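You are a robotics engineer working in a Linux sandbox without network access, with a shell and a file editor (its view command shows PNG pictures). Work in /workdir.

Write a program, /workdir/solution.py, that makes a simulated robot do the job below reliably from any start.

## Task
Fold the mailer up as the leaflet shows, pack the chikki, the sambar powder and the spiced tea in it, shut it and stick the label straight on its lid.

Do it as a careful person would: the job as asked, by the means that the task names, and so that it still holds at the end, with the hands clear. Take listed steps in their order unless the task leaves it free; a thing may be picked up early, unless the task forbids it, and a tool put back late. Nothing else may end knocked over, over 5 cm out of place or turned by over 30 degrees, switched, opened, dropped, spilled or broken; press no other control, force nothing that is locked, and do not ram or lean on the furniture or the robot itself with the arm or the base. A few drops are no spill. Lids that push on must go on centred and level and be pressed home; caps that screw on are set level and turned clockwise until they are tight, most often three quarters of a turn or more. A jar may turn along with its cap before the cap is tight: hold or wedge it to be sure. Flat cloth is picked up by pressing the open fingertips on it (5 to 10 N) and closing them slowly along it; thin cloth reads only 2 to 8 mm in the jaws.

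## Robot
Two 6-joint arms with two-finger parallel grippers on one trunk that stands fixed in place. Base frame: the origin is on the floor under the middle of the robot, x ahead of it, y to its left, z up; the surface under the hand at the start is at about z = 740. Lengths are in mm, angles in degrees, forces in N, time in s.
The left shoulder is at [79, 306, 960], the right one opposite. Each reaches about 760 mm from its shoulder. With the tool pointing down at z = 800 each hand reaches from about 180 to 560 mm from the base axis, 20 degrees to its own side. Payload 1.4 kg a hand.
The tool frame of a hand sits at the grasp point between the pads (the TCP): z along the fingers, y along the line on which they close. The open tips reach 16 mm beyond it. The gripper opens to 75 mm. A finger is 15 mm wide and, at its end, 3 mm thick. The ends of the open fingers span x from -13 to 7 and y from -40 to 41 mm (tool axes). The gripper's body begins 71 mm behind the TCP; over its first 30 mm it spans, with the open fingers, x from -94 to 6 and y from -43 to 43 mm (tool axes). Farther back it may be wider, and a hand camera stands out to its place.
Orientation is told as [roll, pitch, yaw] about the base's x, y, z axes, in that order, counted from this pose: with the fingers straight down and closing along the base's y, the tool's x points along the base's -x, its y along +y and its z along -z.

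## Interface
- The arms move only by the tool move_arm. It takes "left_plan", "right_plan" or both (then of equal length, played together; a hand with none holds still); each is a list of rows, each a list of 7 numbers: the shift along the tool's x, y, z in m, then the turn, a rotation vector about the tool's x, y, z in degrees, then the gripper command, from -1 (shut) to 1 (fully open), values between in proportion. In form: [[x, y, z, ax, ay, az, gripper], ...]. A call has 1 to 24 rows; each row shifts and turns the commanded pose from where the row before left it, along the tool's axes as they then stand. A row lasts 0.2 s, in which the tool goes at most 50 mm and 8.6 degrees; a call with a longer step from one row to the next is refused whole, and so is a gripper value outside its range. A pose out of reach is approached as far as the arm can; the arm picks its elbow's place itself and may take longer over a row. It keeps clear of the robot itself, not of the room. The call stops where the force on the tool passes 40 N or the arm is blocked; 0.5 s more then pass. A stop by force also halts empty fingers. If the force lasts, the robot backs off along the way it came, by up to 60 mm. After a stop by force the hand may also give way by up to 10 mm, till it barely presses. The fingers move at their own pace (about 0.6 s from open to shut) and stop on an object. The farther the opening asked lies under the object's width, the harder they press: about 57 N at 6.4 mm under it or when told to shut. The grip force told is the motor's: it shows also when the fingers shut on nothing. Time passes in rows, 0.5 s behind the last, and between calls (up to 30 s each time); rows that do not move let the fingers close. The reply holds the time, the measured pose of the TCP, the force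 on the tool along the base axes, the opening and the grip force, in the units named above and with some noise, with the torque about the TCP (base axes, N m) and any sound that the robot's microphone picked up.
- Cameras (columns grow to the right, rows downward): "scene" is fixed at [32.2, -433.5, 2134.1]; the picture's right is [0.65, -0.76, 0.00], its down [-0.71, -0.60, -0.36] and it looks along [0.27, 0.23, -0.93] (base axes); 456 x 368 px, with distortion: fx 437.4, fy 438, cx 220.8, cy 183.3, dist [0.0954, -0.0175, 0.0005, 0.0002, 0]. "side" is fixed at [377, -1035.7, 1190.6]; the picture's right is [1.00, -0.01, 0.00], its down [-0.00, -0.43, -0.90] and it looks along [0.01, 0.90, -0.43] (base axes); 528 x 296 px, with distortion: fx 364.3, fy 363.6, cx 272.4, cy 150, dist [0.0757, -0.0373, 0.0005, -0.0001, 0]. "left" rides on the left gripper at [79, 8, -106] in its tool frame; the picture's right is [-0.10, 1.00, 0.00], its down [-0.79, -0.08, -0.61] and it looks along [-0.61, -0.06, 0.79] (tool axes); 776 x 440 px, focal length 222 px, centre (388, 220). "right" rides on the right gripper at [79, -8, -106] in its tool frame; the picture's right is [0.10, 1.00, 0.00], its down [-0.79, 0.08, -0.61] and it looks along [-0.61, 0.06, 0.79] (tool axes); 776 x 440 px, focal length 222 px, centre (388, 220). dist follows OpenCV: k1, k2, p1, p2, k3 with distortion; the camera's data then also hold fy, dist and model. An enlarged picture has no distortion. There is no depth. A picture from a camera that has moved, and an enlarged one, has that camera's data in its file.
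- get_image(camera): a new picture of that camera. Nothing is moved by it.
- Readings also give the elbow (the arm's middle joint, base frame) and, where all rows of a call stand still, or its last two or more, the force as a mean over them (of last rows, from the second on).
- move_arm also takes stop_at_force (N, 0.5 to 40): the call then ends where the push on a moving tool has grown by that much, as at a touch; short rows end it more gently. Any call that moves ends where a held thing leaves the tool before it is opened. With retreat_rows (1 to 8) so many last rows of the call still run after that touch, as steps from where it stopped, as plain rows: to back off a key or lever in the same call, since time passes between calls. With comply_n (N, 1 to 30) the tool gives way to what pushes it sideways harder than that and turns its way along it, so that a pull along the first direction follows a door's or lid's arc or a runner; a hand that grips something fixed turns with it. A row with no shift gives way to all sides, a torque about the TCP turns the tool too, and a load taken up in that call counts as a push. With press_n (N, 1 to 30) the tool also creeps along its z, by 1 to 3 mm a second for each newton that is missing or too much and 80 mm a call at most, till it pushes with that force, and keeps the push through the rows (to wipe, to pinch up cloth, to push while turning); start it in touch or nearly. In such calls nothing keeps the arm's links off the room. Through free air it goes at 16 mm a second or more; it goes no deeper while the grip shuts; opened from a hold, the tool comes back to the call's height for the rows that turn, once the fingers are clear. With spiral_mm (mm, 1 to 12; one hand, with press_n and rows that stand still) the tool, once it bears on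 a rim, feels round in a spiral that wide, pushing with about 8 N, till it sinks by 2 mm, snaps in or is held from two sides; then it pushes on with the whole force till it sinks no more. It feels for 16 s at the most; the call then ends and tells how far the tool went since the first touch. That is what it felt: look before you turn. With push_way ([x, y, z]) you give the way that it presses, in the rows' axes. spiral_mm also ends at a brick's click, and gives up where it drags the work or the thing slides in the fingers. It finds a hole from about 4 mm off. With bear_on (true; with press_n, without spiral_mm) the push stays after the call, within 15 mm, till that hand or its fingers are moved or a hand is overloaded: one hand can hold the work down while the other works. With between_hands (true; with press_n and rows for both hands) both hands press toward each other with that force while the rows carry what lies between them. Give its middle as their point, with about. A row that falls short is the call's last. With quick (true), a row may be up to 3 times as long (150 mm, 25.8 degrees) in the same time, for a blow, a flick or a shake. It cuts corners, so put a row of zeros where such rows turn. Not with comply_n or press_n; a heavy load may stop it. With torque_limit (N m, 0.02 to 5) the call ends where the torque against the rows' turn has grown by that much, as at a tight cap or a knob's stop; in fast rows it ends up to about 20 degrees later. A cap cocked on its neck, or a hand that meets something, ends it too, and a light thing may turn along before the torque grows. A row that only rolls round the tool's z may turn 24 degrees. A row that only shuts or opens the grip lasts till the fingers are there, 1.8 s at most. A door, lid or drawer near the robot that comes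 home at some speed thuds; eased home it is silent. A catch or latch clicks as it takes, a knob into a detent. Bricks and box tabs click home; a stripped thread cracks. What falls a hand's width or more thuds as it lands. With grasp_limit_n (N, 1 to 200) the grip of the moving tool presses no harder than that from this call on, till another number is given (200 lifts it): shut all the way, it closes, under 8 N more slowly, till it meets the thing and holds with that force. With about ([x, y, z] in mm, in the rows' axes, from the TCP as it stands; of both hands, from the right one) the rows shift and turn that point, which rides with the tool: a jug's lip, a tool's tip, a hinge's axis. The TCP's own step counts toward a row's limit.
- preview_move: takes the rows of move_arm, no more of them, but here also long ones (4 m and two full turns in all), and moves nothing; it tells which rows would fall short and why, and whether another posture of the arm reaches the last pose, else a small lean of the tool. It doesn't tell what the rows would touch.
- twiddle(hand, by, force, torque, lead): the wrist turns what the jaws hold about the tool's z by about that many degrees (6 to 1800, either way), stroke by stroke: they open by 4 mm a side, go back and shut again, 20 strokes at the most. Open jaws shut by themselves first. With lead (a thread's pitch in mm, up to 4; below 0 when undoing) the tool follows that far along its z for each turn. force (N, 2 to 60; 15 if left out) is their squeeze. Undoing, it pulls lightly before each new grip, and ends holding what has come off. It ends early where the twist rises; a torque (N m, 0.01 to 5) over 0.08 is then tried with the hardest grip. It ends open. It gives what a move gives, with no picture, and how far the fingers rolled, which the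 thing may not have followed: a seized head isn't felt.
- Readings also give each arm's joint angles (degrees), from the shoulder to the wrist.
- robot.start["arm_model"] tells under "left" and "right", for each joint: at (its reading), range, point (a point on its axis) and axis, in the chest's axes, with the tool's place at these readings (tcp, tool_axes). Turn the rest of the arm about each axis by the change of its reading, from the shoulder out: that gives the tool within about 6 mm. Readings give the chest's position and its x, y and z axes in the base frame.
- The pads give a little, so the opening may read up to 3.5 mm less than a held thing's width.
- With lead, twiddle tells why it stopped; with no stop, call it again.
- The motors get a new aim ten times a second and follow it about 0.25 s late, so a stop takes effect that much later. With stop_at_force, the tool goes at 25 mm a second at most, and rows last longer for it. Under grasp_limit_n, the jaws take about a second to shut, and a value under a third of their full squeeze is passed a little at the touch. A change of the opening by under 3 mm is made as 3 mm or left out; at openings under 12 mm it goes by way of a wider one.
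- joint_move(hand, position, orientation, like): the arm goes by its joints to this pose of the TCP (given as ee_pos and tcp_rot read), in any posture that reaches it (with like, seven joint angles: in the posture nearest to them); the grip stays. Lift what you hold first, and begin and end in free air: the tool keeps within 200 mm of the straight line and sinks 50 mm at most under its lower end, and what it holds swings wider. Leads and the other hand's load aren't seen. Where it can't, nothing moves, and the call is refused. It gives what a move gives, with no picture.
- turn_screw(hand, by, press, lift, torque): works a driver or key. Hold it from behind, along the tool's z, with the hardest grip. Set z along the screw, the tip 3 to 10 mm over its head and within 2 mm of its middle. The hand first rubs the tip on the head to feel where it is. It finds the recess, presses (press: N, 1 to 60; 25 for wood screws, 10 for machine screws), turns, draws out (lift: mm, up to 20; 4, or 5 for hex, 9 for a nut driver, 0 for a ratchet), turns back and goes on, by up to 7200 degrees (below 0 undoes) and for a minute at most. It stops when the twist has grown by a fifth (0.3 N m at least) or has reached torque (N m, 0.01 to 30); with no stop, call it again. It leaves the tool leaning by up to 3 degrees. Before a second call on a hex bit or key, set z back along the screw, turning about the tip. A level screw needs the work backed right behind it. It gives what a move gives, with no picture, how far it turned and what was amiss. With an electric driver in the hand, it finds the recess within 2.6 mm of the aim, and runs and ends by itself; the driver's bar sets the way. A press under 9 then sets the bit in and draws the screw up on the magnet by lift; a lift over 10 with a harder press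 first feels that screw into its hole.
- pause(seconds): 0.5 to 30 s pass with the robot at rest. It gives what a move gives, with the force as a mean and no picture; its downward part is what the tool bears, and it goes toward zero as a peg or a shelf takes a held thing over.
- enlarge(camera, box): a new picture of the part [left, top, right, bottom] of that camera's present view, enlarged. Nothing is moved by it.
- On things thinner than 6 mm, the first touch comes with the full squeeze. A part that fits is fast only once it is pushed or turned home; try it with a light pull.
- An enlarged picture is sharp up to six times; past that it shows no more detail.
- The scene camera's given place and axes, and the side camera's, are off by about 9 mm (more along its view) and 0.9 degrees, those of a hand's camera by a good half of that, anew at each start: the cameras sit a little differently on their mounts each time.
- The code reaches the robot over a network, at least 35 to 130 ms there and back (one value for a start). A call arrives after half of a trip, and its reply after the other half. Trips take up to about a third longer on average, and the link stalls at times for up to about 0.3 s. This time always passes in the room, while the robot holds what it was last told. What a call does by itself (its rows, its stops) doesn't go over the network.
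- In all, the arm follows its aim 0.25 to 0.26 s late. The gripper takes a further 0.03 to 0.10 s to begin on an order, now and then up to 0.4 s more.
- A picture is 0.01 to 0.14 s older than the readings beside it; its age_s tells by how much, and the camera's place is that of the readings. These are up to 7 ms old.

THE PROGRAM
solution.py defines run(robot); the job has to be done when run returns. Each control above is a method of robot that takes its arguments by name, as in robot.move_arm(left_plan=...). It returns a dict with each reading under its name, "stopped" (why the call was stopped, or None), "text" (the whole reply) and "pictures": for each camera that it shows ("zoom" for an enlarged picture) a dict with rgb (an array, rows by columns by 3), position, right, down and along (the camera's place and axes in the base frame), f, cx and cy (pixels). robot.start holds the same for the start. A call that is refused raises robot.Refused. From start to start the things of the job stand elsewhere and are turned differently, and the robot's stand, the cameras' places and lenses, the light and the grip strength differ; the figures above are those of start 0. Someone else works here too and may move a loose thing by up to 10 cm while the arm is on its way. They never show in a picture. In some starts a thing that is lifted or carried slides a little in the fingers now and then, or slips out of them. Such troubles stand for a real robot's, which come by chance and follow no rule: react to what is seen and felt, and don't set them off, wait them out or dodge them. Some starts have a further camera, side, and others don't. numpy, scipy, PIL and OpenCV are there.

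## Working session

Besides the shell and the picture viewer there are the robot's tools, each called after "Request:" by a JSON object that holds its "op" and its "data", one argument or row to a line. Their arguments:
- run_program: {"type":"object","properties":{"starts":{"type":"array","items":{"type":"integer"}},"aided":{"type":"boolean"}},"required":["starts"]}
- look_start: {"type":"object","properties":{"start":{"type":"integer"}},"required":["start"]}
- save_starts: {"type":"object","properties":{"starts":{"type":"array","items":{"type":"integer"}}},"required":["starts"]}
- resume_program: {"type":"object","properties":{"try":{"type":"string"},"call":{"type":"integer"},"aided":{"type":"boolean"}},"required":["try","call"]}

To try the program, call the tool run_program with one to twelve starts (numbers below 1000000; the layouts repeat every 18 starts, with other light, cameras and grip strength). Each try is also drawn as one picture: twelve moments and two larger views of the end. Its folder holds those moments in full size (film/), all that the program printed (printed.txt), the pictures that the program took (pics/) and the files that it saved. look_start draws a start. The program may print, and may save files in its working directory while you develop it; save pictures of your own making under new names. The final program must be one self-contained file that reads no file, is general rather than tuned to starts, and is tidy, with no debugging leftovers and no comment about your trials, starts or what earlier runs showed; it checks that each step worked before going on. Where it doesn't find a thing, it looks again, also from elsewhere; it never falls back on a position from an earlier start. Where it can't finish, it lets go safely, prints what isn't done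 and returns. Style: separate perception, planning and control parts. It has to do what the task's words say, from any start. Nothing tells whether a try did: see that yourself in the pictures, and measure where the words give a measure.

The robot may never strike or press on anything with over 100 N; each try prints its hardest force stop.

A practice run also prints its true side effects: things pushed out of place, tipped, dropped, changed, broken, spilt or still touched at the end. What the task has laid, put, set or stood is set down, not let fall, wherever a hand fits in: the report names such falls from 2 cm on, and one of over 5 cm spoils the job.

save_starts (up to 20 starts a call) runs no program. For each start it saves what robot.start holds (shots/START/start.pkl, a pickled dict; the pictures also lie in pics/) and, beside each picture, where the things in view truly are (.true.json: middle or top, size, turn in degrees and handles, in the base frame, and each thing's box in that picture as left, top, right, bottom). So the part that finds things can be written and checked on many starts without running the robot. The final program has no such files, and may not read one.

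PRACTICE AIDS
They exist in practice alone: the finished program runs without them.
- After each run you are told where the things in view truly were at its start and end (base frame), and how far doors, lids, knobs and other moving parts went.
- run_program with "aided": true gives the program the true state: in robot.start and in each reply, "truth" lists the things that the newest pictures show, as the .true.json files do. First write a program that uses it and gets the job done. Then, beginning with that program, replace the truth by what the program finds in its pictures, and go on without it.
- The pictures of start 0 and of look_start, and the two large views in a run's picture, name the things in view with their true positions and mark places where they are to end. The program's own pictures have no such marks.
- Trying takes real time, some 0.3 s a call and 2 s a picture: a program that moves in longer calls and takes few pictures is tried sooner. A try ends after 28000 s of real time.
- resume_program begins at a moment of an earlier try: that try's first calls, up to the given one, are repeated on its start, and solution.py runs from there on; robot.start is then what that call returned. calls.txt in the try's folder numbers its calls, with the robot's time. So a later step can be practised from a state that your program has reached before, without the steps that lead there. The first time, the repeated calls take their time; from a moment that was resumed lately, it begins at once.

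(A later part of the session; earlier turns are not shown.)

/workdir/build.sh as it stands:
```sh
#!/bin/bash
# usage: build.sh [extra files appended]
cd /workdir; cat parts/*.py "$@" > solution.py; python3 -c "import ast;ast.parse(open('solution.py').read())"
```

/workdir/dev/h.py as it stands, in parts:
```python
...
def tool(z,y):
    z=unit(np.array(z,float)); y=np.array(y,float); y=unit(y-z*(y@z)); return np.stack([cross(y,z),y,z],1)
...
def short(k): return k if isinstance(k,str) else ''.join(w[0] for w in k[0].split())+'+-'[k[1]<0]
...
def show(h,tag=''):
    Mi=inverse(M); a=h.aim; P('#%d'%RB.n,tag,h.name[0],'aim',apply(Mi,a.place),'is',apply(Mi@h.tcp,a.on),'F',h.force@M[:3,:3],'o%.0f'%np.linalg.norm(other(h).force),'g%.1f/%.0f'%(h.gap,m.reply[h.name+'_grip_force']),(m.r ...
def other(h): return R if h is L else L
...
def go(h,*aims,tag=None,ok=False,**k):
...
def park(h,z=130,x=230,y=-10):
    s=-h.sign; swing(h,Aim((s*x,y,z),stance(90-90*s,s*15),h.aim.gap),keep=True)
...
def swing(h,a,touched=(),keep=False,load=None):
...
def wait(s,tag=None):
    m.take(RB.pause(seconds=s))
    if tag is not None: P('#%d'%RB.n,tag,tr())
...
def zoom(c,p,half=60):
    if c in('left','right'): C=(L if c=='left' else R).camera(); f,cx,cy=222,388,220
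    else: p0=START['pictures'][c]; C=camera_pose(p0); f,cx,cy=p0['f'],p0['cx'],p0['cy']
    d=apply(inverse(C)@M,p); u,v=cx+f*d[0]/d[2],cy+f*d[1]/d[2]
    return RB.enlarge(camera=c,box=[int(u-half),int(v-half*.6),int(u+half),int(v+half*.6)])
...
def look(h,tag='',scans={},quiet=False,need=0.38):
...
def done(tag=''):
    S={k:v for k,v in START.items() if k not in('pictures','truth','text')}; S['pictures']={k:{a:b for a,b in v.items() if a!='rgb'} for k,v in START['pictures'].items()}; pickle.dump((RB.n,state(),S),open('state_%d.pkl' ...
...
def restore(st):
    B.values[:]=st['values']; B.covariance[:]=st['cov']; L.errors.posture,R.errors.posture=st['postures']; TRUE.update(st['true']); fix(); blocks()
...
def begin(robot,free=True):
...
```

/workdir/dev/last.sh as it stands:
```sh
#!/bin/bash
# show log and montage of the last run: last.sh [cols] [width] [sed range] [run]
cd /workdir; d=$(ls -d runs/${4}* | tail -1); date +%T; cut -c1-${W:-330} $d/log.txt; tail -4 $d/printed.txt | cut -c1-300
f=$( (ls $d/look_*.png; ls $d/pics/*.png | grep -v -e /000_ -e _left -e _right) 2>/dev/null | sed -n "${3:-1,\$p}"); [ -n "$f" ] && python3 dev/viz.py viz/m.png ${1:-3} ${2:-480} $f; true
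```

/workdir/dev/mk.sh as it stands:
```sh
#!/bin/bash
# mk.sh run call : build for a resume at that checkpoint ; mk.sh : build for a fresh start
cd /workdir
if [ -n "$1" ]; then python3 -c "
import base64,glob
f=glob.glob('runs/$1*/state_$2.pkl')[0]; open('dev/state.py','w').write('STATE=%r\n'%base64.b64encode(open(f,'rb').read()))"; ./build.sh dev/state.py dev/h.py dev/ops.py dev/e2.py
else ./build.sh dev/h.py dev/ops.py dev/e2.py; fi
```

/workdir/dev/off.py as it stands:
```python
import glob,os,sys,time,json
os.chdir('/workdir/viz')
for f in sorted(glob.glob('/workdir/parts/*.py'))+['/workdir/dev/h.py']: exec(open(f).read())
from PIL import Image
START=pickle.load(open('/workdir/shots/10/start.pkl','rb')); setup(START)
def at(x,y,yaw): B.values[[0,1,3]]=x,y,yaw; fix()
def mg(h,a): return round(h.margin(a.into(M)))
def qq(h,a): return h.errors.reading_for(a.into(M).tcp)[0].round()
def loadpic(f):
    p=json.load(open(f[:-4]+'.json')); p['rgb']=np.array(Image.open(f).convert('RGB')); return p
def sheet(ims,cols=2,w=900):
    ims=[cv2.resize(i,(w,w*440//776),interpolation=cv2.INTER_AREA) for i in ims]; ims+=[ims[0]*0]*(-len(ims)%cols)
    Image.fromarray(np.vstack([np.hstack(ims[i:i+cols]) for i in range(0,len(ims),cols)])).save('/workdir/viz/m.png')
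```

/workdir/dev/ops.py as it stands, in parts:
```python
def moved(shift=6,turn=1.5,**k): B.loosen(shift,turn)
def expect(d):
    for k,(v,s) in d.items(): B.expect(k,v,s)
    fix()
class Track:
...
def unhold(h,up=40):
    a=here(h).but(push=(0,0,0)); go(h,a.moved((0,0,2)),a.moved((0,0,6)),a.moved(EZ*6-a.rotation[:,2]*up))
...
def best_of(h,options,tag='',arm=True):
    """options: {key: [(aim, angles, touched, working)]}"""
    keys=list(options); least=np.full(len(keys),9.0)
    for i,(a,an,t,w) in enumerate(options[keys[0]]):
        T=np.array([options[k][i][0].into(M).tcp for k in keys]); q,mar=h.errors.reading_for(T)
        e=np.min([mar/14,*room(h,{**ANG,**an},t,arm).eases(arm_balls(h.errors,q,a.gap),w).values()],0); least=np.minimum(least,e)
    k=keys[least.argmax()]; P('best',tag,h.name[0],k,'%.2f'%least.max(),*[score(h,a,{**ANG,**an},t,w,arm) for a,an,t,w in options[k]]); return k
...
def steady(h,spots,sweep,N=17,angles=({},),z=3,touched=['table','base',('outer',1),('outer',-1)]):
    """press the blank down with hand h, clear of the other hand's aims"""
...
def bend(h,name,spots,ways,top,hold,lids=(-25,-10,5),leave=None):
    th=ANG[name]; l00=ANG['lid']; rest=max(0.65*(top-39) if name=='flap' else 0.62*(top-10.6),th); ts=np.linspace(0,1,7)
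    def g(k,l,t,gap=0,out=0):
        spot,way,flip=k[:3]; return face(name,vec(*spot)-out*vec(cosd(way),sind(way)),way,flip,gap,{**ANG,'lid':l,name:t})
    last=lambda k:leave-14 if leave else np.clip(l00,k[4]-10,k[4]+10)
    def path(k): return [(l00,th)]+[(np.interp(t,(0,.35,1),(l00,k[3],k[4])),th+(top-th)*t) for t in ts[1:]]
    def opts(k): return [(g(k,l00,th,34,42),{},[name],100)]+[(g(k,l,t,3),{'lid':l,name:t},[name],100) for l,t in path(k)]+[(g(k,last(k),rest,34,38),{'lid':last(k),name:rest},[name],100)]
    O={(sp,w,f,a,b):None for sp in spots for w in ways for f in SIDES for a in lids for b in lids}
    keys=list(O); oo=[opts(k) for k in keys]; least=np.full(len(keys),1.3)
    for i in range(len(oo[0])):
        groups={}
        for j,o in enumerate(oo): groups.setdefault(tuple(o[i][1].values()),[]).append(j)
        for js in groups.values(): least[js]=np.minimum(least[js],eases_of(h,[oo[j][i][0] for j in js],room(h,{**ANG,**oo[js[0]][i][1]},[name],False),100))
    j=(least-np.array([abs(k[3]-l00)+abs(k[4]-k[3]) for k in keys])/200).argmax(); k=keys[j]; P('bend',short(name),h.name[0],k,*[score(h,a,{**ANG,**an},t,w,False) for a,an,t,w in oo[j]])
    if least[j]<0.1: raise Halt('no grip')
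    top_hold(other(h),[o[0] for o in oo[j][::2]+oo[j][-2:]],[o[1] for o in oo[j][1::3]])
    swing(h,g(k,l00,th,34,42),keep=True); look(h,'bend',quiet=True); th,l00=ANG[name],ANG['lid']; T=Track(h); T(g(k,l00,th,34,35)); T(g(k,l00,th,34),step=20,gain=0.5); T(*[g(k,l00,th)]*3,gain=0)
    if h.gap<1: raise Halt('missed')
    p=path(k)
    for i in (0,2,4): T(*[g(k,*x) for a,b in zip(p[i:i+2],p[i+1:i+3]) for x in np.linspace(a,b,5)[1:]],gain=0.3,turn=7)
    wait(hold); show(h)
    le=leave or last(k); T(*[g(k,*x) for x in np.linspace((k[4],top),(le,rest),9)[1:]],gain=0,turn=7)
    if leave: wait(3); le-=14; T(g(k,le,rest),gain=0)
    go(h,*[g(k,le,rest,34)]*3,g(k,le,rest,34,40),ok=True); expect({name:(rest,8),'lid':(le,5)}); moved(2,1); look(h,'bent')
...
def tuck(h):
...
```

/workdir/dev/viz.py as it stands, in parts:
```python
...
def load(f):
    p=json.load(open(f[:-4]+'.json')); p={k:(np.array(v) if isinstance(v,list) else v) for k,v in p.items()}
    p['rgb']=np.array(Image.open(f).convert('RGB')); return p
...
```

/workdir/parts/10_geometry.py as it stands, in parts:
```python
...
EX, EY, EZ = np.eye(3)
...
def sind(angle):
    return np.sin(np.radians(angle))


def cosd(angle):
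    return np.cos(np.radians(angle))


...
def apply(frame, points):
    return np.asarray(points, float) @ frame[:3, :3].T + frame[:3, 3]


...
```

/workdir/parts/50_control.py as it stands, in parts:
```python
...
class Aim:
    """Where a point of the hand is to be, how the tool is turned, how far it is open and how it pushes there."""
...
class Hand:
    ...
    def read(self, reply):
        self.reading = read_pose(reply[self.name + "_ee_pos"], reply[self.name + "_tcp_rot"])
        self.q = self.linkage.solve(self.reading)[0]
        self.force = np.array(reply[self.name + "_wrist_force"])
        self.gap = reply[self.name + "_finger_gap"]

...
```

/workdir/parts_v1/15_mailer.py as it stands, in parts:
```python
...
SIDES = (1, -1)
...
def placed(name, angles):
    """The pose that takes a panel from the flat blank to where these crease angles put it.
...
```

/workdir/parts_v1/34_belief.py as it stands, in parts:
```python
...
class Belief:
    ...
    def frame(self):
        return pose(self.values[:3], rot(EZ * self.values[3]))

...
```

```bash
cd /workdir; cat >> dev/ops.py <<'EOF'
def wing_roll(s,w,l,k,d=41,along=72,off=0,load=1,gap=None,KW=170):
    lam,psi,cam=k; ang={**ANG,'lid':l,('wing',s):w}; Ld=placed('lid',ang); Wg=placed(('wing',s),ang); Q=Ld[:3,:3]
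    tip=apply(Wg,(s*(87+d),121.7+along,-off)); Rt=Q@tool((-s*cosd(lam)*cosd(psi),-sind(lam),-cosd(lam)*sind(psi)),EZ*cam*s); f=np.sign(Rt[:,1]@Q[:,2])
    if gap is None: gap=min(75,((tip-apply(Ld,(0,180,0)))@Q[:,2])/abs(Rt[:,1]@Q[:,2])+np.interp(w,(90,120,138),(75,14,0)))
    F=Wg[:3,2]*KW*np.radians(min(max(w,0),0.365*w+6.7))/d*load; F=F-Q[:,2]*(F@Q[:,2])*np.interp(w,(115,138),(0,1))
    return Aim(tip,Rt,gap,(np.interp(w,(20,60),(0,4)),f*(gap/2+np.interp(w,(0,40,70,120),(6,3.5,3,0))),16),F)
def roll_wing(h,top=156):
    s=-h.sign; nm=('wing',s); l0=ANG['lid']; w0=ANG[nm]; ws=[w for w in (20,45,70,90,110,125,140) if w>w0+5]+[top]; lid=lambda w:l0+np.interp(w,(0,45,90,125),(0,5,2,0))
    O={k:[(wing_roll(s,w0,l0,k,off=14,load=0),{},[nm,'lid'],45)]+[(wing_roll(s,w,lid(w),k,load=0),{'lid':lid(w),nm:w},[nm,'lid'],60) for w in ws] for k in itertools.product(range(10,50,5),(-20,-10,0,10,20),SIDES)}
    k=best_of(h,O,'roll wing',False)
    steady(other(h),[(x,y) for x in (0,-s*15) for y in (-15,0)],[o[0] for o in O[k][::2]+O[k][-1:]],15,[{},{nm:90},{nm:top}],25,['base'])
    first=lambda out:wing_roll(s,ANG[nm],ANG['lid'],k,off=12,load=0).moved((s*out,0,0))
    swing(h,first(35),keep=True); look(h,'wing'); l0=ANG['lid']; T=Track(h); T(first(0)); last=ANG[nm]
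    for w in ws:
        T(*[wing_roll(s,t,lid(t),k) for t in np.linspace(last,w,4)[1:]],gain=0.6,step=8,tag=w); last=w
    T(wing_roll(s,top,lid(top),k),gain=0.6,tag='again'); expect({nm:(top,6)}); look(h,'squeezed'); wait(3); zoom('side',(0,40,110),70); show(h)
    a=wing_roll(s,120,l0,k,load=0,gap=60); go(h,wing_roll(s,135,l0,k,load=0.5).moved(T.off/2),a,wing_roll(s,88,l0,k,load=0),wing_roll(s,88,l0,k,load=0).moved((s*50,0,20)),step=15)
    expect({nm:(90,6)}); moved(2,1); look(h,'wing done')
EOF
cat > dev/t9.py <<'EOF'
exec(open('/workdir/dev/off.py').read()); exec(open('/workdir/dev/ops.py').read())
LOGF=sys.stdout
n,st,_=pickle.load(open('/workdir/runs/064_start10/state_375.pkl','rb')); restore(st); BLOCKS[:]=[]
print({short(k):round(v) for k,v in ANG.items()})
for x,y,yaw in [(347,22,-91),(310,20,-90),(390,20,-90),(350,110,-90)]:
  at(x,y,yaw)
  for l0 in (-26,-10,0):
    ANG['lid']=l0
    for h in (L,R):
        s=-h.sign; nm=('wing',s); ws=(20,45,70,90,110,125,140,156)
        O={k:[(wing_roll(s,0,l0,k,off=14,load=0),{},[nm,'lid'],45)]+[(wing_roll(s,w,l0,k,load=0),{'lid':l0,nm:w},[nm,'lid'],60) for w in ws] for k in itertools.product(range(10,50,5),(-20,-10,0,10,20),SIDES)}
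        best_of(h,O,str((x,y,l0)),False)
EOF
python3 dev/t9.py
```

```text
{'base': 0, 'front': 92, 'back': 91, 'lid': -28, 'flap': -20, 'fe+': 90, 'be+': 90, 'w+': 1, 'o+': 90, 't+': 82, 'i+': 98, 'fe-': 90, 'be-': 90, 'w-': 16, 'o-': 90, 't-': 82, 'i-': 98}
best (347, 22, -26) l (45, 10, -1) 0.34 0.92reach 1.12reach 1.31reach 1.13reach 0.93reach 0.73reach 0.56reach 0.43reach 0.33lid
best (347, 22, -26) r (45, 0, -1) 0.48 0.72reach 1.00reach 1.25reach 1.26reach 1.06reach 0.86reach 0.69reach 0.57reach 0.46lid
best (347, 22, -10) l (30, 0, -1) 0.78 1.67reach 1.92reach 2.18w- 1.95reach 1.65reach 1.34reach 1.10reach 0.91reach 0.78reach
best (347, 22, -10) r (25, -10, -1) 1.05 1.18reach 1.56reach 1.53reach 1.48reach 1.44reach 1.41reach 1.39reach 1.20reach 1.03lid
best (347, 22, 0) l (30, -10, -1) 0.98 1.12reach 1.46reach 1.81reach 2.20reach 2.29reach 2.25reach 1.76w- 1.16lid 0.96w-
best (347, 22, 0) r (25, -10, -1) 1.00 1.61reach 1.60reach 1.58reach 1.56reach 1.55reach 1.54reach 1.30reach 1.11reach 1.00reach
best (310, 20, -26) l (35, 0, -1) 0.69 0.87reach 1.07reach 1.32reach 1.60reach 1.44reach 1.18reach 0.97reach 0.81reach 0.69reach
best (310, 20, -26) r (45, 0, -1) 0.46 1.19reach 1.39reach 1.51reach 1.30reach 1.08reach 0.86reach 0.68reach 0.54reach 0.46lid
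best (310, 20, -10) l (35, -10, -1) 0.91 1.06reach 1.33reach 1.62reach 1.94reach 2.12reach 1.85reach 1.68reach 1.05w- 0.88w-
best (310, 20, -10) r (25, -10, -1) 1.05 1.53reach 1.59reach 1.55reach 1.49reach 1.44reach 1.41reach 1.40reach 1.19reach 1.03lid
best (310, 20, 0) l (20, -10, -1) 1.08 1.08reach 1.41reach 1.75reach 1.67reach 1.60reach 1.55reach 1.53reach 1.26w- 1.08lid
best (310, 20, 0) r (25, -10, -1) 0.97 1.62reach 1.61reach 1.59reach 1.56reach 1.55reach 1.55reach 1.29reach 1.09reach 0.97reach
best (390, 20, -26) l (45, 10, -1) 0.22 0.22reach 0.58reach 0.88reach 1.04reach 0.86reach 0.68reach 0.53reach 0.41reach 0.32reach
best (390, 20, -26) r (30, 0, -1) 0.22 0.22reach 0.68reach 1.09reach 1.47reach 1.20reach 0.93reach 0.71reach 0.54reach 0.43reach
best (390, 20, -10) l (35, 0, -1) 0.73 1.24reach 1.57reach 1.91reach 1.69reach 1.45reach 1.20reach 1.01reach 0.87reach 0.71lid
best (390, 20, -10) r (40, 0, -1) 0.54 1.57w+ 1.71reach 1.59reach 1.37reach 1.15reach 0.93reach 0.75reach 0.62reach 0.54reach
best (390, 20, 0) l (35, -10, -1) 0.88 0.88reach 1.29reach 1.65reach 2.01reach 2.16reach 1.92reach 1.69lid 1.05w- 0.88w-
best (390, 20, 0) r (25, -10, -1) 1.05 1.23reach 1.62reach 1.60reach 1.57reach 1.55reach 1.55reach 1.54reach 1.21w+ 1.03lid
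best (350, 110, -26) l (35, 20, -1) 0.78 1.45reach 1.52reach 1.70reach 1.74reach 1.53reach 1.30reach 1.11reach 0.93reach 0.74lid
best (350, 110, -26) r (10, -10, 1) 0.09 0.09reach 0.10reach 0.14reach 0.23reach 0.33reach 0.42reach 0.50reach 0.38flap 0.24flap
best (350, 110, -10) l (20, 10, -1) 1.05 1.29reach 1.40reach 1.69reach 1.77reach 1.71reach 1.66reach 1.63reach 1.46w- 1.01w-
best (350, 110, -10) r (35, -20, -1) 0.59 0.65reach 1.21reach 1.63reach 1.37reach 1.12reach 0.90reach 0.74reach 0.63reach 0.59reach
best (350, 110, 0) l (15, 10, -1) 1.10 1.32reach 1.36reach 1.34reach 1.28reach 1.22reach 1.16reach 1.14reach 1.13reach 1.08w-
best (350, 110, 0) r (25, -20, -1) 0.61 1.59reach 1.58reach 1.56reach 1.55reach 1.26reach 0.98reach 0.79reach 0.66reach 0.61reach
```

```bash
cd /workdir; cat > dev/e2.py <<'EOF'
def main(robot):
    begin(robot)
    BLOCKS[:]=[b for b in BLOCKS if np.linalg.norm(b.frame[:2,3]-M[:2,3])>100]
    roll_wing(L); done(); roll_wing(R); done()
EOF
dev/mk.sh 064 375
```

```text
(no output)
```

Request:
{"op": "resume_program", "data": {
  "try": "064_start10",
  "call": 375,
  "aided": true
}}

```text
start 10: the program ran to its end; ended at 675 s after 24 calls; force stops 0; side effects: parcel tea is still touched; parcel left dust is still touched; picture: runs/071_start10/film.png
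truly, at the start (base frame, mm): mailer middle [391.0, -20.0, 741.0], turned -73.0 degrees; chikki middle [373.0, -516.0, 749.0], turned -139.0 degrees; mailer inside top [395.0, -19.0, 743.0], turned -73.0 degrees; sambar powder middle [370.0, 331.0, 751.0], turned 179.0 degrees; spiced tea middle [294.0, -304.0, 751.0], turned -154.0 degrees; label middle [545.0, -311.0, 815.0], turned -74.0 degrees; mailer right front ear middle [341.0, -162.0, 741.0], turned to -0.0 degrees (shut 90.0, open 0.0); mailer right wall top middle [439.0, -178.0, 741.0], turned to 0.0 degrees (shut 90.0, open 0.0); mailer right inner wall middle [449.0, -210.0, 741.0], turned to 0.0 degrees (shut 90.0, open 0.0); mailer right outer wall middle [429.0, -144.0, 741.0], turned to -0.0 degrees (shut 90.0, open 0.0); mailer left inner wall middle [333.0, 170.0, 741.0], turned to 0.0 degrees (shut 90.0, open 0.0); mailer front wall middle [304.0, -46.0, 741.0], turned to 0.0 degrees (shut 90.0, open 0.0); mailer left wall top middle [343.0, 138.0, 741.0], turned to 0.0 degrees (shut 90.0, open 0.0); mailer right back ear middle [511.0, -110.0, 741.0], turned to 0.0 degrees (shut 90.0, open 0.0); label feeder middle [581.0, -300.0, 777.0], turned -74.0 degrees; mailer left outer wall middle [353.0, 104.0, 741.0], turned to -0.0 degrees (shut 90.0, open 0.0)
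truly, at the end (base frame, mm): mailer middle [350.0, 14.0, 741.0], turned -96.0 degrees; chikki middle [348.0, -43.0, 752.0], turned 175.0 degrees; mailer inside top [354.0, 14.0, 743.0], turned -96.0 degrees; sambar powder middle [365.0, 72.0, 754.0], turned 177.0 degrees; spiced tea middle [354.0, 11.0, 754.0], turned 174.0 degrees; label middle [545.0, -311.0, 815.0], turned -74.0 degrees; mailer left wall top middle [361.0, 109.0, 805.0], turned to 80.7 degrees (shut 90.0, open 0.0); mailer front wall middle [292.0, 20.0, 773.0], turned to 89.5 degrees (shut 90.0, open 0.0); mailer left inner wall middle [360.0, 105.0, 775.0], turned to 98.6 degrees (shut 90.0, open 0.0); mailer left outer wall middle [361.0, 112.0, 773.0], turned to 89.6 degrees (shut 90.0, open 0.0); mailer back wall middle [409.0, 8.0, 773.0], turned to 90.8 degrees (shut 90.0, open 0.0); mailer left back ear middle [393.0, 105.0, 771.0], turned to 89.5 degrees (shut 90.0, open 0.0); mailer right inner wall middle [341.0, -77.0, 775.0], turned to 99.6 degrees (shut 90.0, open 0.0); mailer right wall top middle [340.0, -81.0, 805.0], turned to 79.6 degrees (shut 90.0, open 0.0); mailer right outer wall middle [340.0, -84.0, 773.0], turned to 89.6 degrees (shut 90.0, open 0.0); mailer left lid wing middle [425.0, 78.0, 865.0], turned to 130.5 degrees (shut 90.0, open 0.0)
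truly, parts that move: mailer right front ear turns from 90 (shut) to 0 (open) degrees: -0 at the start, -0 to 89.5 on the way, 89.5 at the end; mailer right wall top turns from 90 (shut) to 0 (open) degrees: 0 at the start, 0 to 79.6 on the way, 79.6 at the end; mailer right inner wall turns from 90 (shut) to 0 (open) degrees: 0 at the start, 0 to 99.7 on the way, 99.6 at the end; mailer right outer wall turns from 90 (shut) to 0 (open) degrees: -0 at the start, -0 to 89.7 on the way, 89.6 at the end; mailer left inner wall turns from 90 (shut) to 0 (open) degrees: 0 at the start, 0 to 98.6 on the way, 98.6 at the end; mailer front wall turns from 90 (shut) to 0 (open) degrees: 0 at the start, 0 to 89.5 on the way, 89.5 at the end; mailer left wall top turns from 90 (shut) to 0 (open) degrees: 0 at the start, 0 to 80.7 on the way, 80.7 at the end; mailer right back ear turns from 90 (shut) to 0 (open) degrees: 0 at the start, 0 to 0 on the way, 0 at the end
```

```bash
cd /workdir; W=240 dev/last.sh 3 480
```

```text
13:43:44
best roll wing l (45, 10, -1) 0.29 0.84reach 1.25reach 1.06reach 0.87reach 0.67reach 0.51reach 0.38reach 0.29reach
steady r 1.29 (0, -15) t24>8 c16
#377 look steady r q0.64/157/0 d [ 0.8 -1.6 -0.6] E[348.5  20.1 738.  -90.7] back=90 lid=-27 flap=-18 w-=17 T[347, 22, 741] y-91.0 t0 lid=-26 back=90
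#379 steady r err [ 3.4 -1.  -2.5] rot [-0.2 -0.9 -0.3] off [-0.6 -0.2  0.2] F [ 1.9 -1.3 15.1] g0.0 T[347, 22, 741] y-91.0 t0 lid=-26 back=90
#382 look wing l q0.69/162/0 d [-1.1 -0.7  0.2] E[348.7  20.1 738.  -90.7] back=90 lid=-27 flap=-19 w-=17 T[347, 22, 741] y-91.0 t0 w-=17 back=90
#384 45 l err [ 0.1 -1.1 -1.4] rot [-0.2 -0.  -0.3] off [0.7 0.5 1.1] F [-1.9  2.9 -0.3] g74.5 T[347, 22, 741] y-91.0 t0 w-=32 back=90
#385 70 l err [-1.5  0.3 -1.2] rot [ 0.2  0.4 -0.2] off [1.6 0.3 1.8] F [-4.   4.3 -1.5] g74.5 T[347, 22, 741] y-91.0 t0 w-=53 back=90
#386 90 l err [ 0.8 -0.1  0.1] rot [ 0.5  0.4 -0.1] off [1.1 0.4 1.7] F [-2.7  0.3  0. ] g74.5 T[347, 22, 741] y-91.0 t0 w-=88 back=90
#387 110 l err [4.  2.2 1.8] rot [ 0.8 -0.3 -0.2] off [-1.4 -1.   0.6] F [-1.2 -6.3  1.3] g74.5 T[347, 22, 741] y-91.0 t0 w-=111 lid=-30 back=90
#388 125 l err [1.1 1.6 2.1] rot [ 0.8 -0.6  0.1] off [-2.  -1.9 -0.6] F [-1.9 -0.5  0.5] g46.9 T[347, 22, 741] y-91.0 t0 w-=120 lid=-31 back=90
#389 140 l err [-1.  -1.   1.8] rot [ 0.2 -0.7  0. ] off [-1.4 -1.4 -1.7] F [-3.1  1.1  0.4] g26.9 T[347, 22, 741] y-91.0 t0 w-=142 lid=-24 back=90 flap=-20
#390 156 l err [-0.8  0.7  1.5] rot [ 0.3 -0.6  0. ] off [-0.9 -1.8 -2.6] F [-1.9  2.8  0. ] g18.9 T[347, 22, 741] y-91.0 t0 w-=159 lid=-25 back=90 flap=-20
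#391 again l err [ 0.6 -0.2  0.5] rot [ 0.3 -0.6 -0.1] off [-1.3 -1.7 -2.9] F [-1.9  5.1  0.2] g18.9 T[347, 22, 741] y-91.0 t0 w-=160 lid=-24 back=90 flap=-20
#392 look squeezed l q0.71/105/0 d [-2.1  0.5  0.8] E[348.8  19.4 738.  -90.8] back=90 lid=-26 flap=-17 w-=159 T[347, 22, 741] y-91.0 t0 w-=160 lid=-24 back=90 flap=-20
#394  l aim [-53.1  74.5 134.8] is [-51.4  75.7 137.5] F [-1.3  0.6  1.5] o17 g18.9/1  T[347, 22, 741] y-91.0 t0 w-=160 lid=-24 back=90 flap=-20
#396 look wing done l q0.65/220/0 d [0.5 0.7 0.4] E[348.6  19.7 738.1 -90.6] back=90 lid=-27 flap=-19 w-=92 T[347, 22, 741] y-91.0 t0 w-=93 back=90
== #396  E[348.6  19.7 738.1 -90.6] back=90 lid=-27 flap=-19 w-=92
best roll wing r (40, 0, -1) 0.52 0.52reach 1.05reach 1.56reach 1.35reach 1.14reach 0.93reach 0.76reach 0.62reach 0.53reach
steady l 1.38 (-15, -15) t24>172 c164
  DESYNC left [-24.9 -22.2  28.9  -7.8  -1.7  65.9]
d); m.resync(h)
                                                                                   ~~~~~~~~^^^
  File "solution.py", line 1026, in resync
    self.take(self.robot.joint_move(hand=hand.name, position=hand.command[:3, 3].tolist(),
              ~~~~~~~~~~~~~~~~~~~~~^^^^^^^^^^^^^^^^^^^^^^^^^^^^^^^^^^^^^^^^^^^^^^^^^^^^^^^
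                                    orientation=[float(a) for a in told_angles(hand.command)]))
                                    ^^^^^^^^^^^^^^^^^^^^^^^^^^^^^^^^^^^^^^^^^^^^^^^^^^^^^^^^^^
  File "solution.py", line 1048, in f
    s.n+=1; r=getattr(s.r,k)(**a); s.last=r; upd(r); return r
              ~~~~~~~~~~~~~~^^^^^
           ~~~~~~~~~~~~^^
Refused: it found no way there; nothing moved
```

```bash
cd /workdir; tail -8 runs/071_start10/calls.txt | cut -c1-250; ls runs/071_start10 runs/071_start10/film
```

```text
391 658.7 s move_arm
392 658.8 s get_image
393 662.5 s pause
394 662.5 s enlarge
395 665.0 s move_arm
396 665.0 s get_image
397 674.2 s move_arm
398 675.0 s move_arm
runs/071_start10:
calls.txt
data.pkl
film
film.png
log.txt
look_377.png
look_382.png
look_392.png
look_396.png
pics
printed.txt
solution.py
state_396.pkl

runs/071_start10/film:
00_627s.png
01_627s.png
02_627s.png
03_662s.png
04_662s.png
05_662s.png
06_662s.png
07_662s.png
08_662s.png
09_675s.png
10_675s.png
11_675s.png
```

View /workdir/runs/071_start10/film.png

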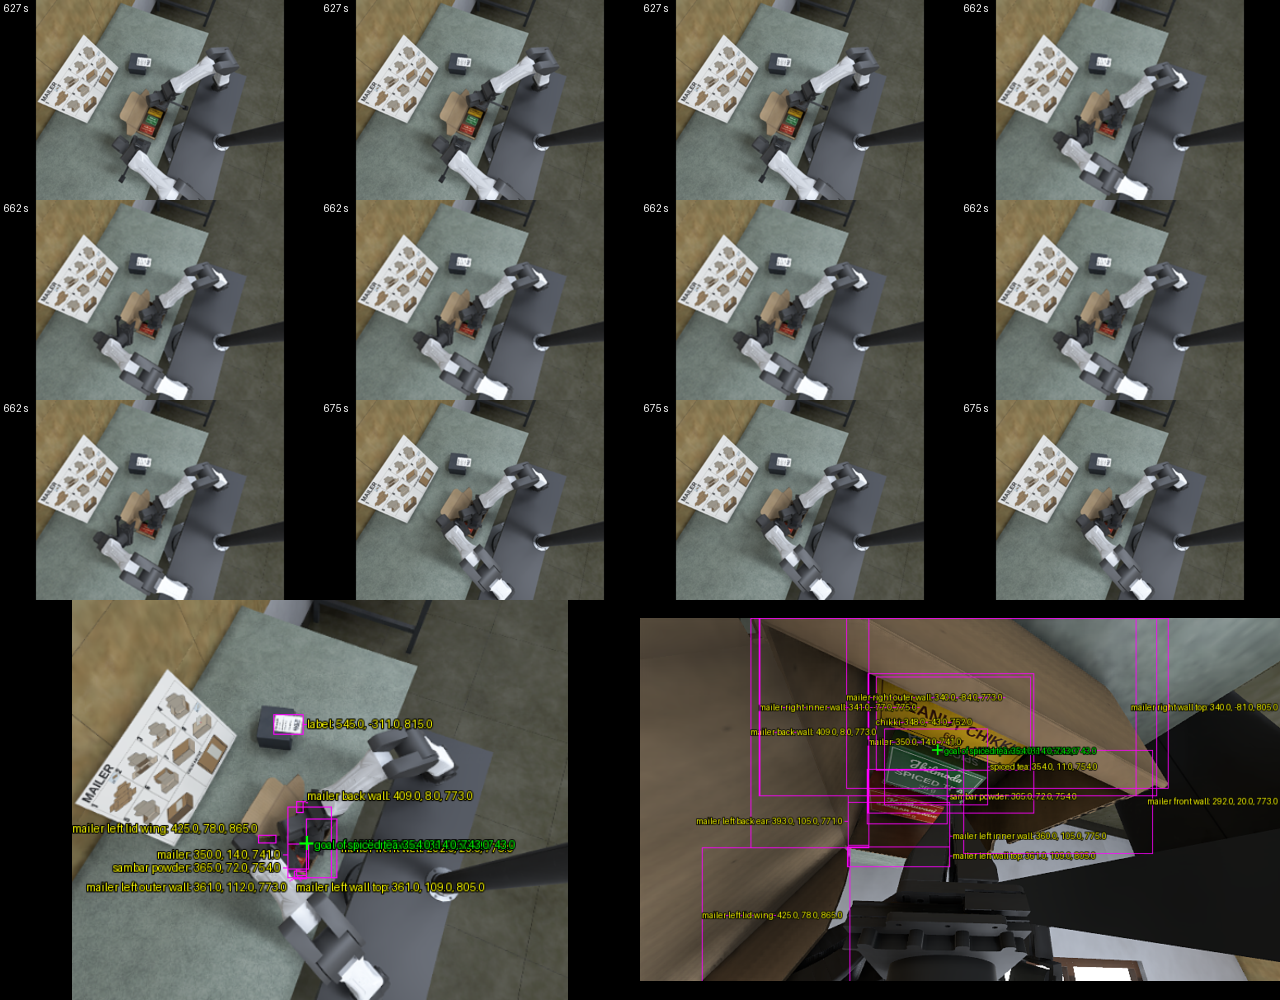

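```bash
cd /workdir; cat > dev/e2.py <<'EOF'
def main(robot):
    begin(robot)
    BLOCKS[:]=[b for b in BLOCKS if np.linalg.norm(b.frame[:2,3]-M[:2,3])>100]
    unhold(R,70); park(R); roll_wing(R); done(); unhold(L,70); park(L)
    bend(R,'flap',[(x,272) for x in (0,30,55)],range(-140,-89,10),118,3,(-40,-36,-28,-20,-5)); done()
EOF
sed -i "s/rest=max(0.65\*(top-39) if name=='flap' else 0.62\*(top-10.6),th)/rest=max(0.635*(top-10.6),th)/" dev/ops.py
dev/mk.sh 071 396
```

```text
(no output)
```

Request:
{"op": "resume_program", "data": {
  "try": "071_start10",
  "call": 396,
  "aided": true
}}

```text
start 10: the program ran to its end; ended at 709 s after 22 calls; force stops 0; side effects: parcel tea is still touched; parcel right dust is still touched; picture: runs/072_start10/film.png
truly, at the start (base frame, mm): mailer middle [391.0, -20.0, 741.0], turned -73.0 degrees; chikki middle [373.0, -516.0, 749.0], turned -139.0 degrees; mailer inside top [395.0, -19.0, 743.0], turned -73.0 degrees; sambar powder middle [370.0, 331.0, 751.0], turned 179.0 degrees; spiced tea middle [294.0, -304.0, 751.0], turned -154.0 degrees; label middle [545.0, -311.0, 815.0], turned -74.0 degrees; mailer right front ear middle [341.0, -162.0, 741.0], turned to -0.0 degrees (shut 90.0, open 0.0); mailer right wall top middle [439.0, -178.0, 741.0], turned to 0.0 degrees (shut 90.0, open 0.0); mailer right inner wall middle [449.0, -210.0, 741.0], turned to 0.0 degrees (shut 90.0, open 0.0); mailer right outer wall middle [429.0, -144.0, 741.0], turned to -0.0 degrees (shut 90.0, open 0.0); mailer left inner wall middle [333.0, 170.0, 741.0], turned to 0.0 degrees (shut 90.0, open 0.0); mailer front wall middle [304.0, -46.0, 741.0], turned to 0.0 degrees (shut 90.0,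 open 0.0); mailer left wall top middle [343.0, 138.0, 741.0], turned to 0.0 degrees (shut 90.0, open 0.0); mailer right back ear middle [511.0, -110.0, 741.0], turned to 0.0 degrees (shut 90.0, open 0.0); label feeder middle [581.0, -300.0, 777.0], turned -74.0 degrees; mailer left outer wall middle [353.0, 104.0, 741.0], turned to -0.0 degrees (shut 90.0, open 0.0)
truly, at the end (base frame, mm): mailer middle [345.0, 23.0, 741.0], turned -92.0 degrees; chikki middle [347.0, -34.0, 752.0], turned 180.0 degrees; mailer inside top [349.0, 23.0, 743.0], turned -92.0 degrees; sambar powder middle [356.0, 82.0, 754.0], turned -179.0 degrees; spiced tea middle [349.0, 20.0, 754.0], turned 178.0 degrees; label middle [545.0, -311.0, 815.0], turned -74.0 degrees; mailer front wall middle [286.0, 26.0, 773.0], turned to 89.5 degrees (shut 90.0, open 0.0); mailer right lid wing middle [396.0, -89.0, 863.0], turned to 9.1 degrees (shut 90.0, open 0.0); mailer lid middle [404.0, 21.0, 862.0], turned to -2.8 degrees (shut 90.0, open 0.0); mailer back wall middle [403.0, 21.0, 773.0], turned to 91.2 degrees (shut 90.0, open 0.0); mailer left inner wall middle [349.0, 114.0, 775.0], turned to 98.6 degrees (shut 90.0, open 0.0); mailer left wall top middle [349.0, 118.0, 805.0], turned to 80.7 degrees (shut 90.0, open 0.0); mailer left outer wall middle [349.0, 122.0, 773.0], turned to 89.6 degrees (shut 90.0, open 0.0); mailer tuck flap middle [416.0, 20.0, 945.0], turned to -20.2 degrees (shut 90.0, open 0.0); mailer right inner wall middle [341.0, -68.0, 775.0], turned to 99.6 degrees (shut 90.0, open 0.0); mailer right wall top middle [341.0, -72.0, 805.0], turned to 79.6 degrees (shut 90.0, open 0.0)
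truly, parts that move: mailer right front ear turns from 90 (shut) to 0 (open) degrees: -0 at the start, -0 to 89.5 on the way, 89.5 at the end; mailer right wall top turns from 90 (shut) to 0 (open) degrees: 0 at the start, 0 to 79.6 on the way, 79.6 at the end; mailer right inner wall turns from 90 (shut) to 0 (open) degrees: 0 at the start, 0 to 99.7 on the way, 99.6 at the end; mailer right outer wall turns from 90 (shut) to 0 (open) degrees: -0 at the start, -0 to 89.7 on the way, 89.7 at the end; mailer left inner wall turns from 90 (shut) to 0 (open) degrees: 0 at the start, 0 to 98.6 on the way, 98.6 at the end; mailer front wall turns from 90 (shut) to 0 (open) degrees: 0 at the start, 0 to 89.5 on the way, 89.5 at the end; mailer left wall top turns from 90 (shut) to 0 (open) degrees: 0 at the start, 0 to 80.7 on the way, 80.7 at the end; mailer right back ear turns from 90 (shut) to 0 (open) degrees: 0 at the start, 0 to 89.5 on the way, 89.5 at the end
```

```bash
cd /workdir; W=240 dev/last.sh 3 480
```

```text
13:48:51
best roll wing r (40, 0, -1) 0.52 0.52reach 1.05reach 1.56reach 1.35reach 1.14reach 0.93reach 0.76reach 0.62reach 0.53reach
steady l 1.38 (-15, -15) t24>172 c164
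#401 look steady l q0.62/175/0 d [-1.4  1.4  0.4] E[348.1  19.3 738.  -90.7] back=90 lid=-27 flap=-19 w-=92 T[347, 22, 741] y-91.0 t0 back=90 w-=93 lid=-27
#403 steady l err [-1.8  0.4 -1.1] rot [-0.6  1.   0.1] off [1.2 1.5 2.1] F [ 0.4 -1.  13.5] g0.0 T[347, 22, 741] y-91.0 t0 back=90
  DESYNC right [-15.3   4.5   5.7   0.5  -0.7   2.1]
#407 look wing r q0.67/180/0 d [-1.4  0.1  0.2] E[347.7  19.2 738.  -91. ] back=90 lid=-27 flap=-19 w-=92 T[347, 22, 741] y-91.0 t0 back=90
#409 20 r err [-0.1 -3.3 -5. ] rot [-0.4 -0.   0.2] off [ 1.8  1.4 -0.3] F [-0.2  4.2 -1.1] g74.9 T[347, 22, 741] y-91.0 t0 back=90 lid=-18 w+=6
#410 45 r err [ 1.1  2.4 -2.3] rot [ 0.3 -0.2 -0. ] off [ 1.2 -0.1  1.1] F [ 1.9  3.5 -0.6] g74.9 T[347, 22, 741] y-91.0 t0 back=91 lid=-9 w+=10
#411 70 r err [ 2.7  4.6 -1.2] rot [ 1.3 -0.3 -0.5] off [-0.4 -2.8  1.8] F [2.  2.3 0.1] g74.9 T[347, 22, 741] y-91.0 t0 back=91 lid=-4 w+=12
#412 90 r err [ 2.9  9.8 -0.1] rot [ 3.3 -0.2 -0.8] off [-2.1 -8.7  1.9] F [ 3.   1.4 -1.3] g74.9 T[347, 22, 741] y-91.0 t0 back=91 lid=-4 w+=9
#413 110 r err [-0.2  6.5  1.4] rot [ 3.8  0.2 -1.4] off [ -2.  -12.6   1. ] F [3.5 0.3 0.5] g74.9 T[346, 23, 741] y-92.0 t0 back=91 lid=-3 w+=12
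#414 125 r err [ 1.4  0.9 -1.1] rot [ 3.4  0.4 -0.9] off [ -2.9 -13.2   1.7] F [3.7 4.6 0.1] g45.5 T[346, 23, 741] y-92.0 t0 back=91 lid=-2 w+=13 flap=-20
#415 140 r err [-0.4 -4.2  1.9] rot [ 2.3  0.4 -0.6] off [ -2.6 -10.7   0.6] F [ 3.7  4.7 -0.7] g28.7 T[345, 23, 741] y-92.0 t0 back=91 lid=-2 w+=14 flap=-21
#416 156 r err [-3.5 -5.5  2.5] rot [1.8 0.1 0.2] off [-0.5 -7.3 -0.9] F [ 1.6 -0.6 -0.4] g19.2 T[345, 23, 741] y-92.0 t0 back=91 lid=-3 w+=10 flap=-20
#417 again r err [-2.7 -4.3  0.4] rot [1.5 0.1 0.5] off [ 1.1 -4.8 -1.2] F [-1.1 -1.3  2.4] g19.2 T[345, 23, 741] y-92.0 t0 back=91 lid=-3 w+=9 flap=-20
#418 look squeezed r q0.05/140/0 d [0. 0. 0.] E[347.7  19.2 738.  -91. ] back=90 lid=-27 flap=-19 w+=156 w-=92 T[345, 23, 741] y-92.0 t0 back=91 lid=-3 w+=9 flap=-20
HALT lost
```

```bash
cd /workdir; cat >> dev/ops.py <<'EOF'
def top_hold(h,sweep,angles,N=15):
    s=-h.sign; steady(h,[(x,y) for x in (0,s*15) for y in (-15,0)],sweep,N,angles,25,['base'])
EOF
cat > dev/e2.py <<'EOF'
def main(robot):
    begin(robot)
    BLOCKS[:]=[b for b in BLOCKS if np.linalg.norm(b.frame[:2,3]-M[:2,3])>100]
    unhold(R,70); park(R); bend(R,('wing',1),[(122,197),(120,180)],range(-170,-89,10),110,2,(-25,-15,-5,5),leave=17); done(); roll_wing(R,158); done()
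    bend(R,'flap',[(x,272) for x in (0,30,55)],range(-140,-89,10),118,3,(-40,-36,-28,-20,-5),leave=14); done(); tuck(R); done()
EOF
dev/mk.sh 071 396
```

```text
(no output)
```

Request:
{"op": "resume_program", "data": {
  "try": "071_start10",
  "call": 396,
  "aided": true
}}

```text
start 10: the program ran to its end; ended at 832 s after 84 calls; force stops 0; side effects: none; picture: runs/073_start10/film.png
truly, at the start (base frame, mm): mailer middle [391.0, -20.0, 741.0], turned -73.0 degrees; chikki middle [373.0, -516.0, 749.0], turned -139.0 degrees; mailer inside top [395.0, -19.0, 743.0], turned -73.0 degrees; sambar powder middle [370.0, 331.0, 751.0], turned 179.0 degrees; spiced tea middle [294.0, -304.0, 751.0], turned -154.0 degrees; label middle [545.0, -311.0, 815.0], turned -74.0 degrees; mailer right front ear middle [341.0, -162.0, 741.0], turned to -0.0 degrees (shut 90.0, open 0.0); mailer right wall top middle [439.0, -178.0, 741.0], turned to 0.0 degrees (shut 90.0, open 0.0); mailer right inner wall middle [449.0, -210.0, 741.0], turned to 0.0 degrees (shut 90.0, open 0.0); mailer right outer wall middle [429.0, -144.0, 741.0], turned to -0.0 degrees (shut 90.0, open 0.0); mailer left inner wall middle [333.0, 170.0, 741.0], turned to 0.0 degrees (shut 90.0, open 0.0); mailer front wall middle [304.0, -46.0, 741.0], turned to 0.0 degrees (shut 90.0, open 0.0); mailer left wall top middle [343.0, 138.0, 741.0], turned to 0.0 degrees (shut 90.0, open 0.0); mailer right back ear middle [511.0, -110.0, 741.0], turned to 0.0 degrees (shut 90.0, open 0.0); label feeder middle [581.0, -300.0, 777.0], turned -74.0 degrees; mailer left outer wall middle [353.0, 104.0, 741.0], turned to -0.0 degrees (shut 90.0, open 0.0)
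truly, at the end (base frame, mm): mailer middle [417.0, 43.0, 741.0], turned -51.0 degrees; chikki middle [451.0, -8.0, 752.0], turned -143.0 degrees; mailer inside top [420.0, 45.0, 743.0], turned -51.0 degrees; sambar powder middle [388.0, 94.0, 754.0], turned -138.0 degrees; spiced tea middle [421.0, 37.0, 754.0], turned -144.0 degrees; label middle [545.0, -311.0, 815.0], turned -74.0 degrees; mailer left lid wing middle [367.0, 112.0, 836.0], turned to 92.6 degrees (shut 90.0, open 0.0); mailer left wall top middle [357.0, 117.0, 805.0], turned to 81.9 degrees (shut 90.0, open 0.0); mailer left outer wall middle [355.0, 119.0, 773.0], turned to 89.6 degrees (shut 90.0, open 0.0); mailer left inner wall middle [360.0, 114.0, 774.0], turned to 97.4 degrees (shut 90.0, open 0.0); mailer tuck flap middle [387.0, 18.0, 887.0], turned to 66.4 degrees (shut 90.0, open 0.0); mailer lid middle [435.0, 57.0, 850.0], turned to 38.4 degrees (shut 90.0, open 0.0); mailer front wall middle [371.0, 5.0, 773.0], turned to 90.0 degrees (shut 90.0, open 0.0); mailer back wall middle [463.0, 80.0, 773.0], turned to 89.9 degrees (shut 90.0, open 0.0); mailer right lid wing middle [476.0, -23.0, 836.0], turned to 88.6 degrees (shut 90.0, open 0.0); mailer right front ear middle [451.0, -52.0, 772.0], turned to 89.5 degrees (shut 90.0, open 0.0)
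truly, parts that move: mailer right front ear turns from 90 (shut) to 0 (open) degrees: -0 at the start, -0 to 89.5 on the way, 89.5 at the end; mailer right wall top turns from 90 (shut) to 0 (open) degrees: 0 at the start, 0 to 80.5 on the way, 80.5 at the end; mailer right inner wall turns from 90 (shut) to 0 (open) degrees: 0 at the start, 0 to 99.7 on the way, 98.8 at the end; mailer right outer wall turns from 90 (shut) to 0 (open) degrees: -0 at the start, -0 to 89.6 on the way, 89.6 at the end; mailer left inner wall turns from 90 (shut) to 0 (open) degrees: 0 at the start, 0 to 98.6 on the way, 97.4 at the end; mailer front wall turns from 90 (shut) to 0 (open) degrees: 0 at the start, 0 to 90 on the way, 90 at the end; mailer left wall top turns from 90 (shut) to 0 (open) degrees: 0 at the start, 0 to 81.9 on the way, 81.9 at the end; mailer right back ear turns from 90 (shut) to 0 (open) degrees: 0 at the start, 0 to 0 on the way, 0 at the end
```

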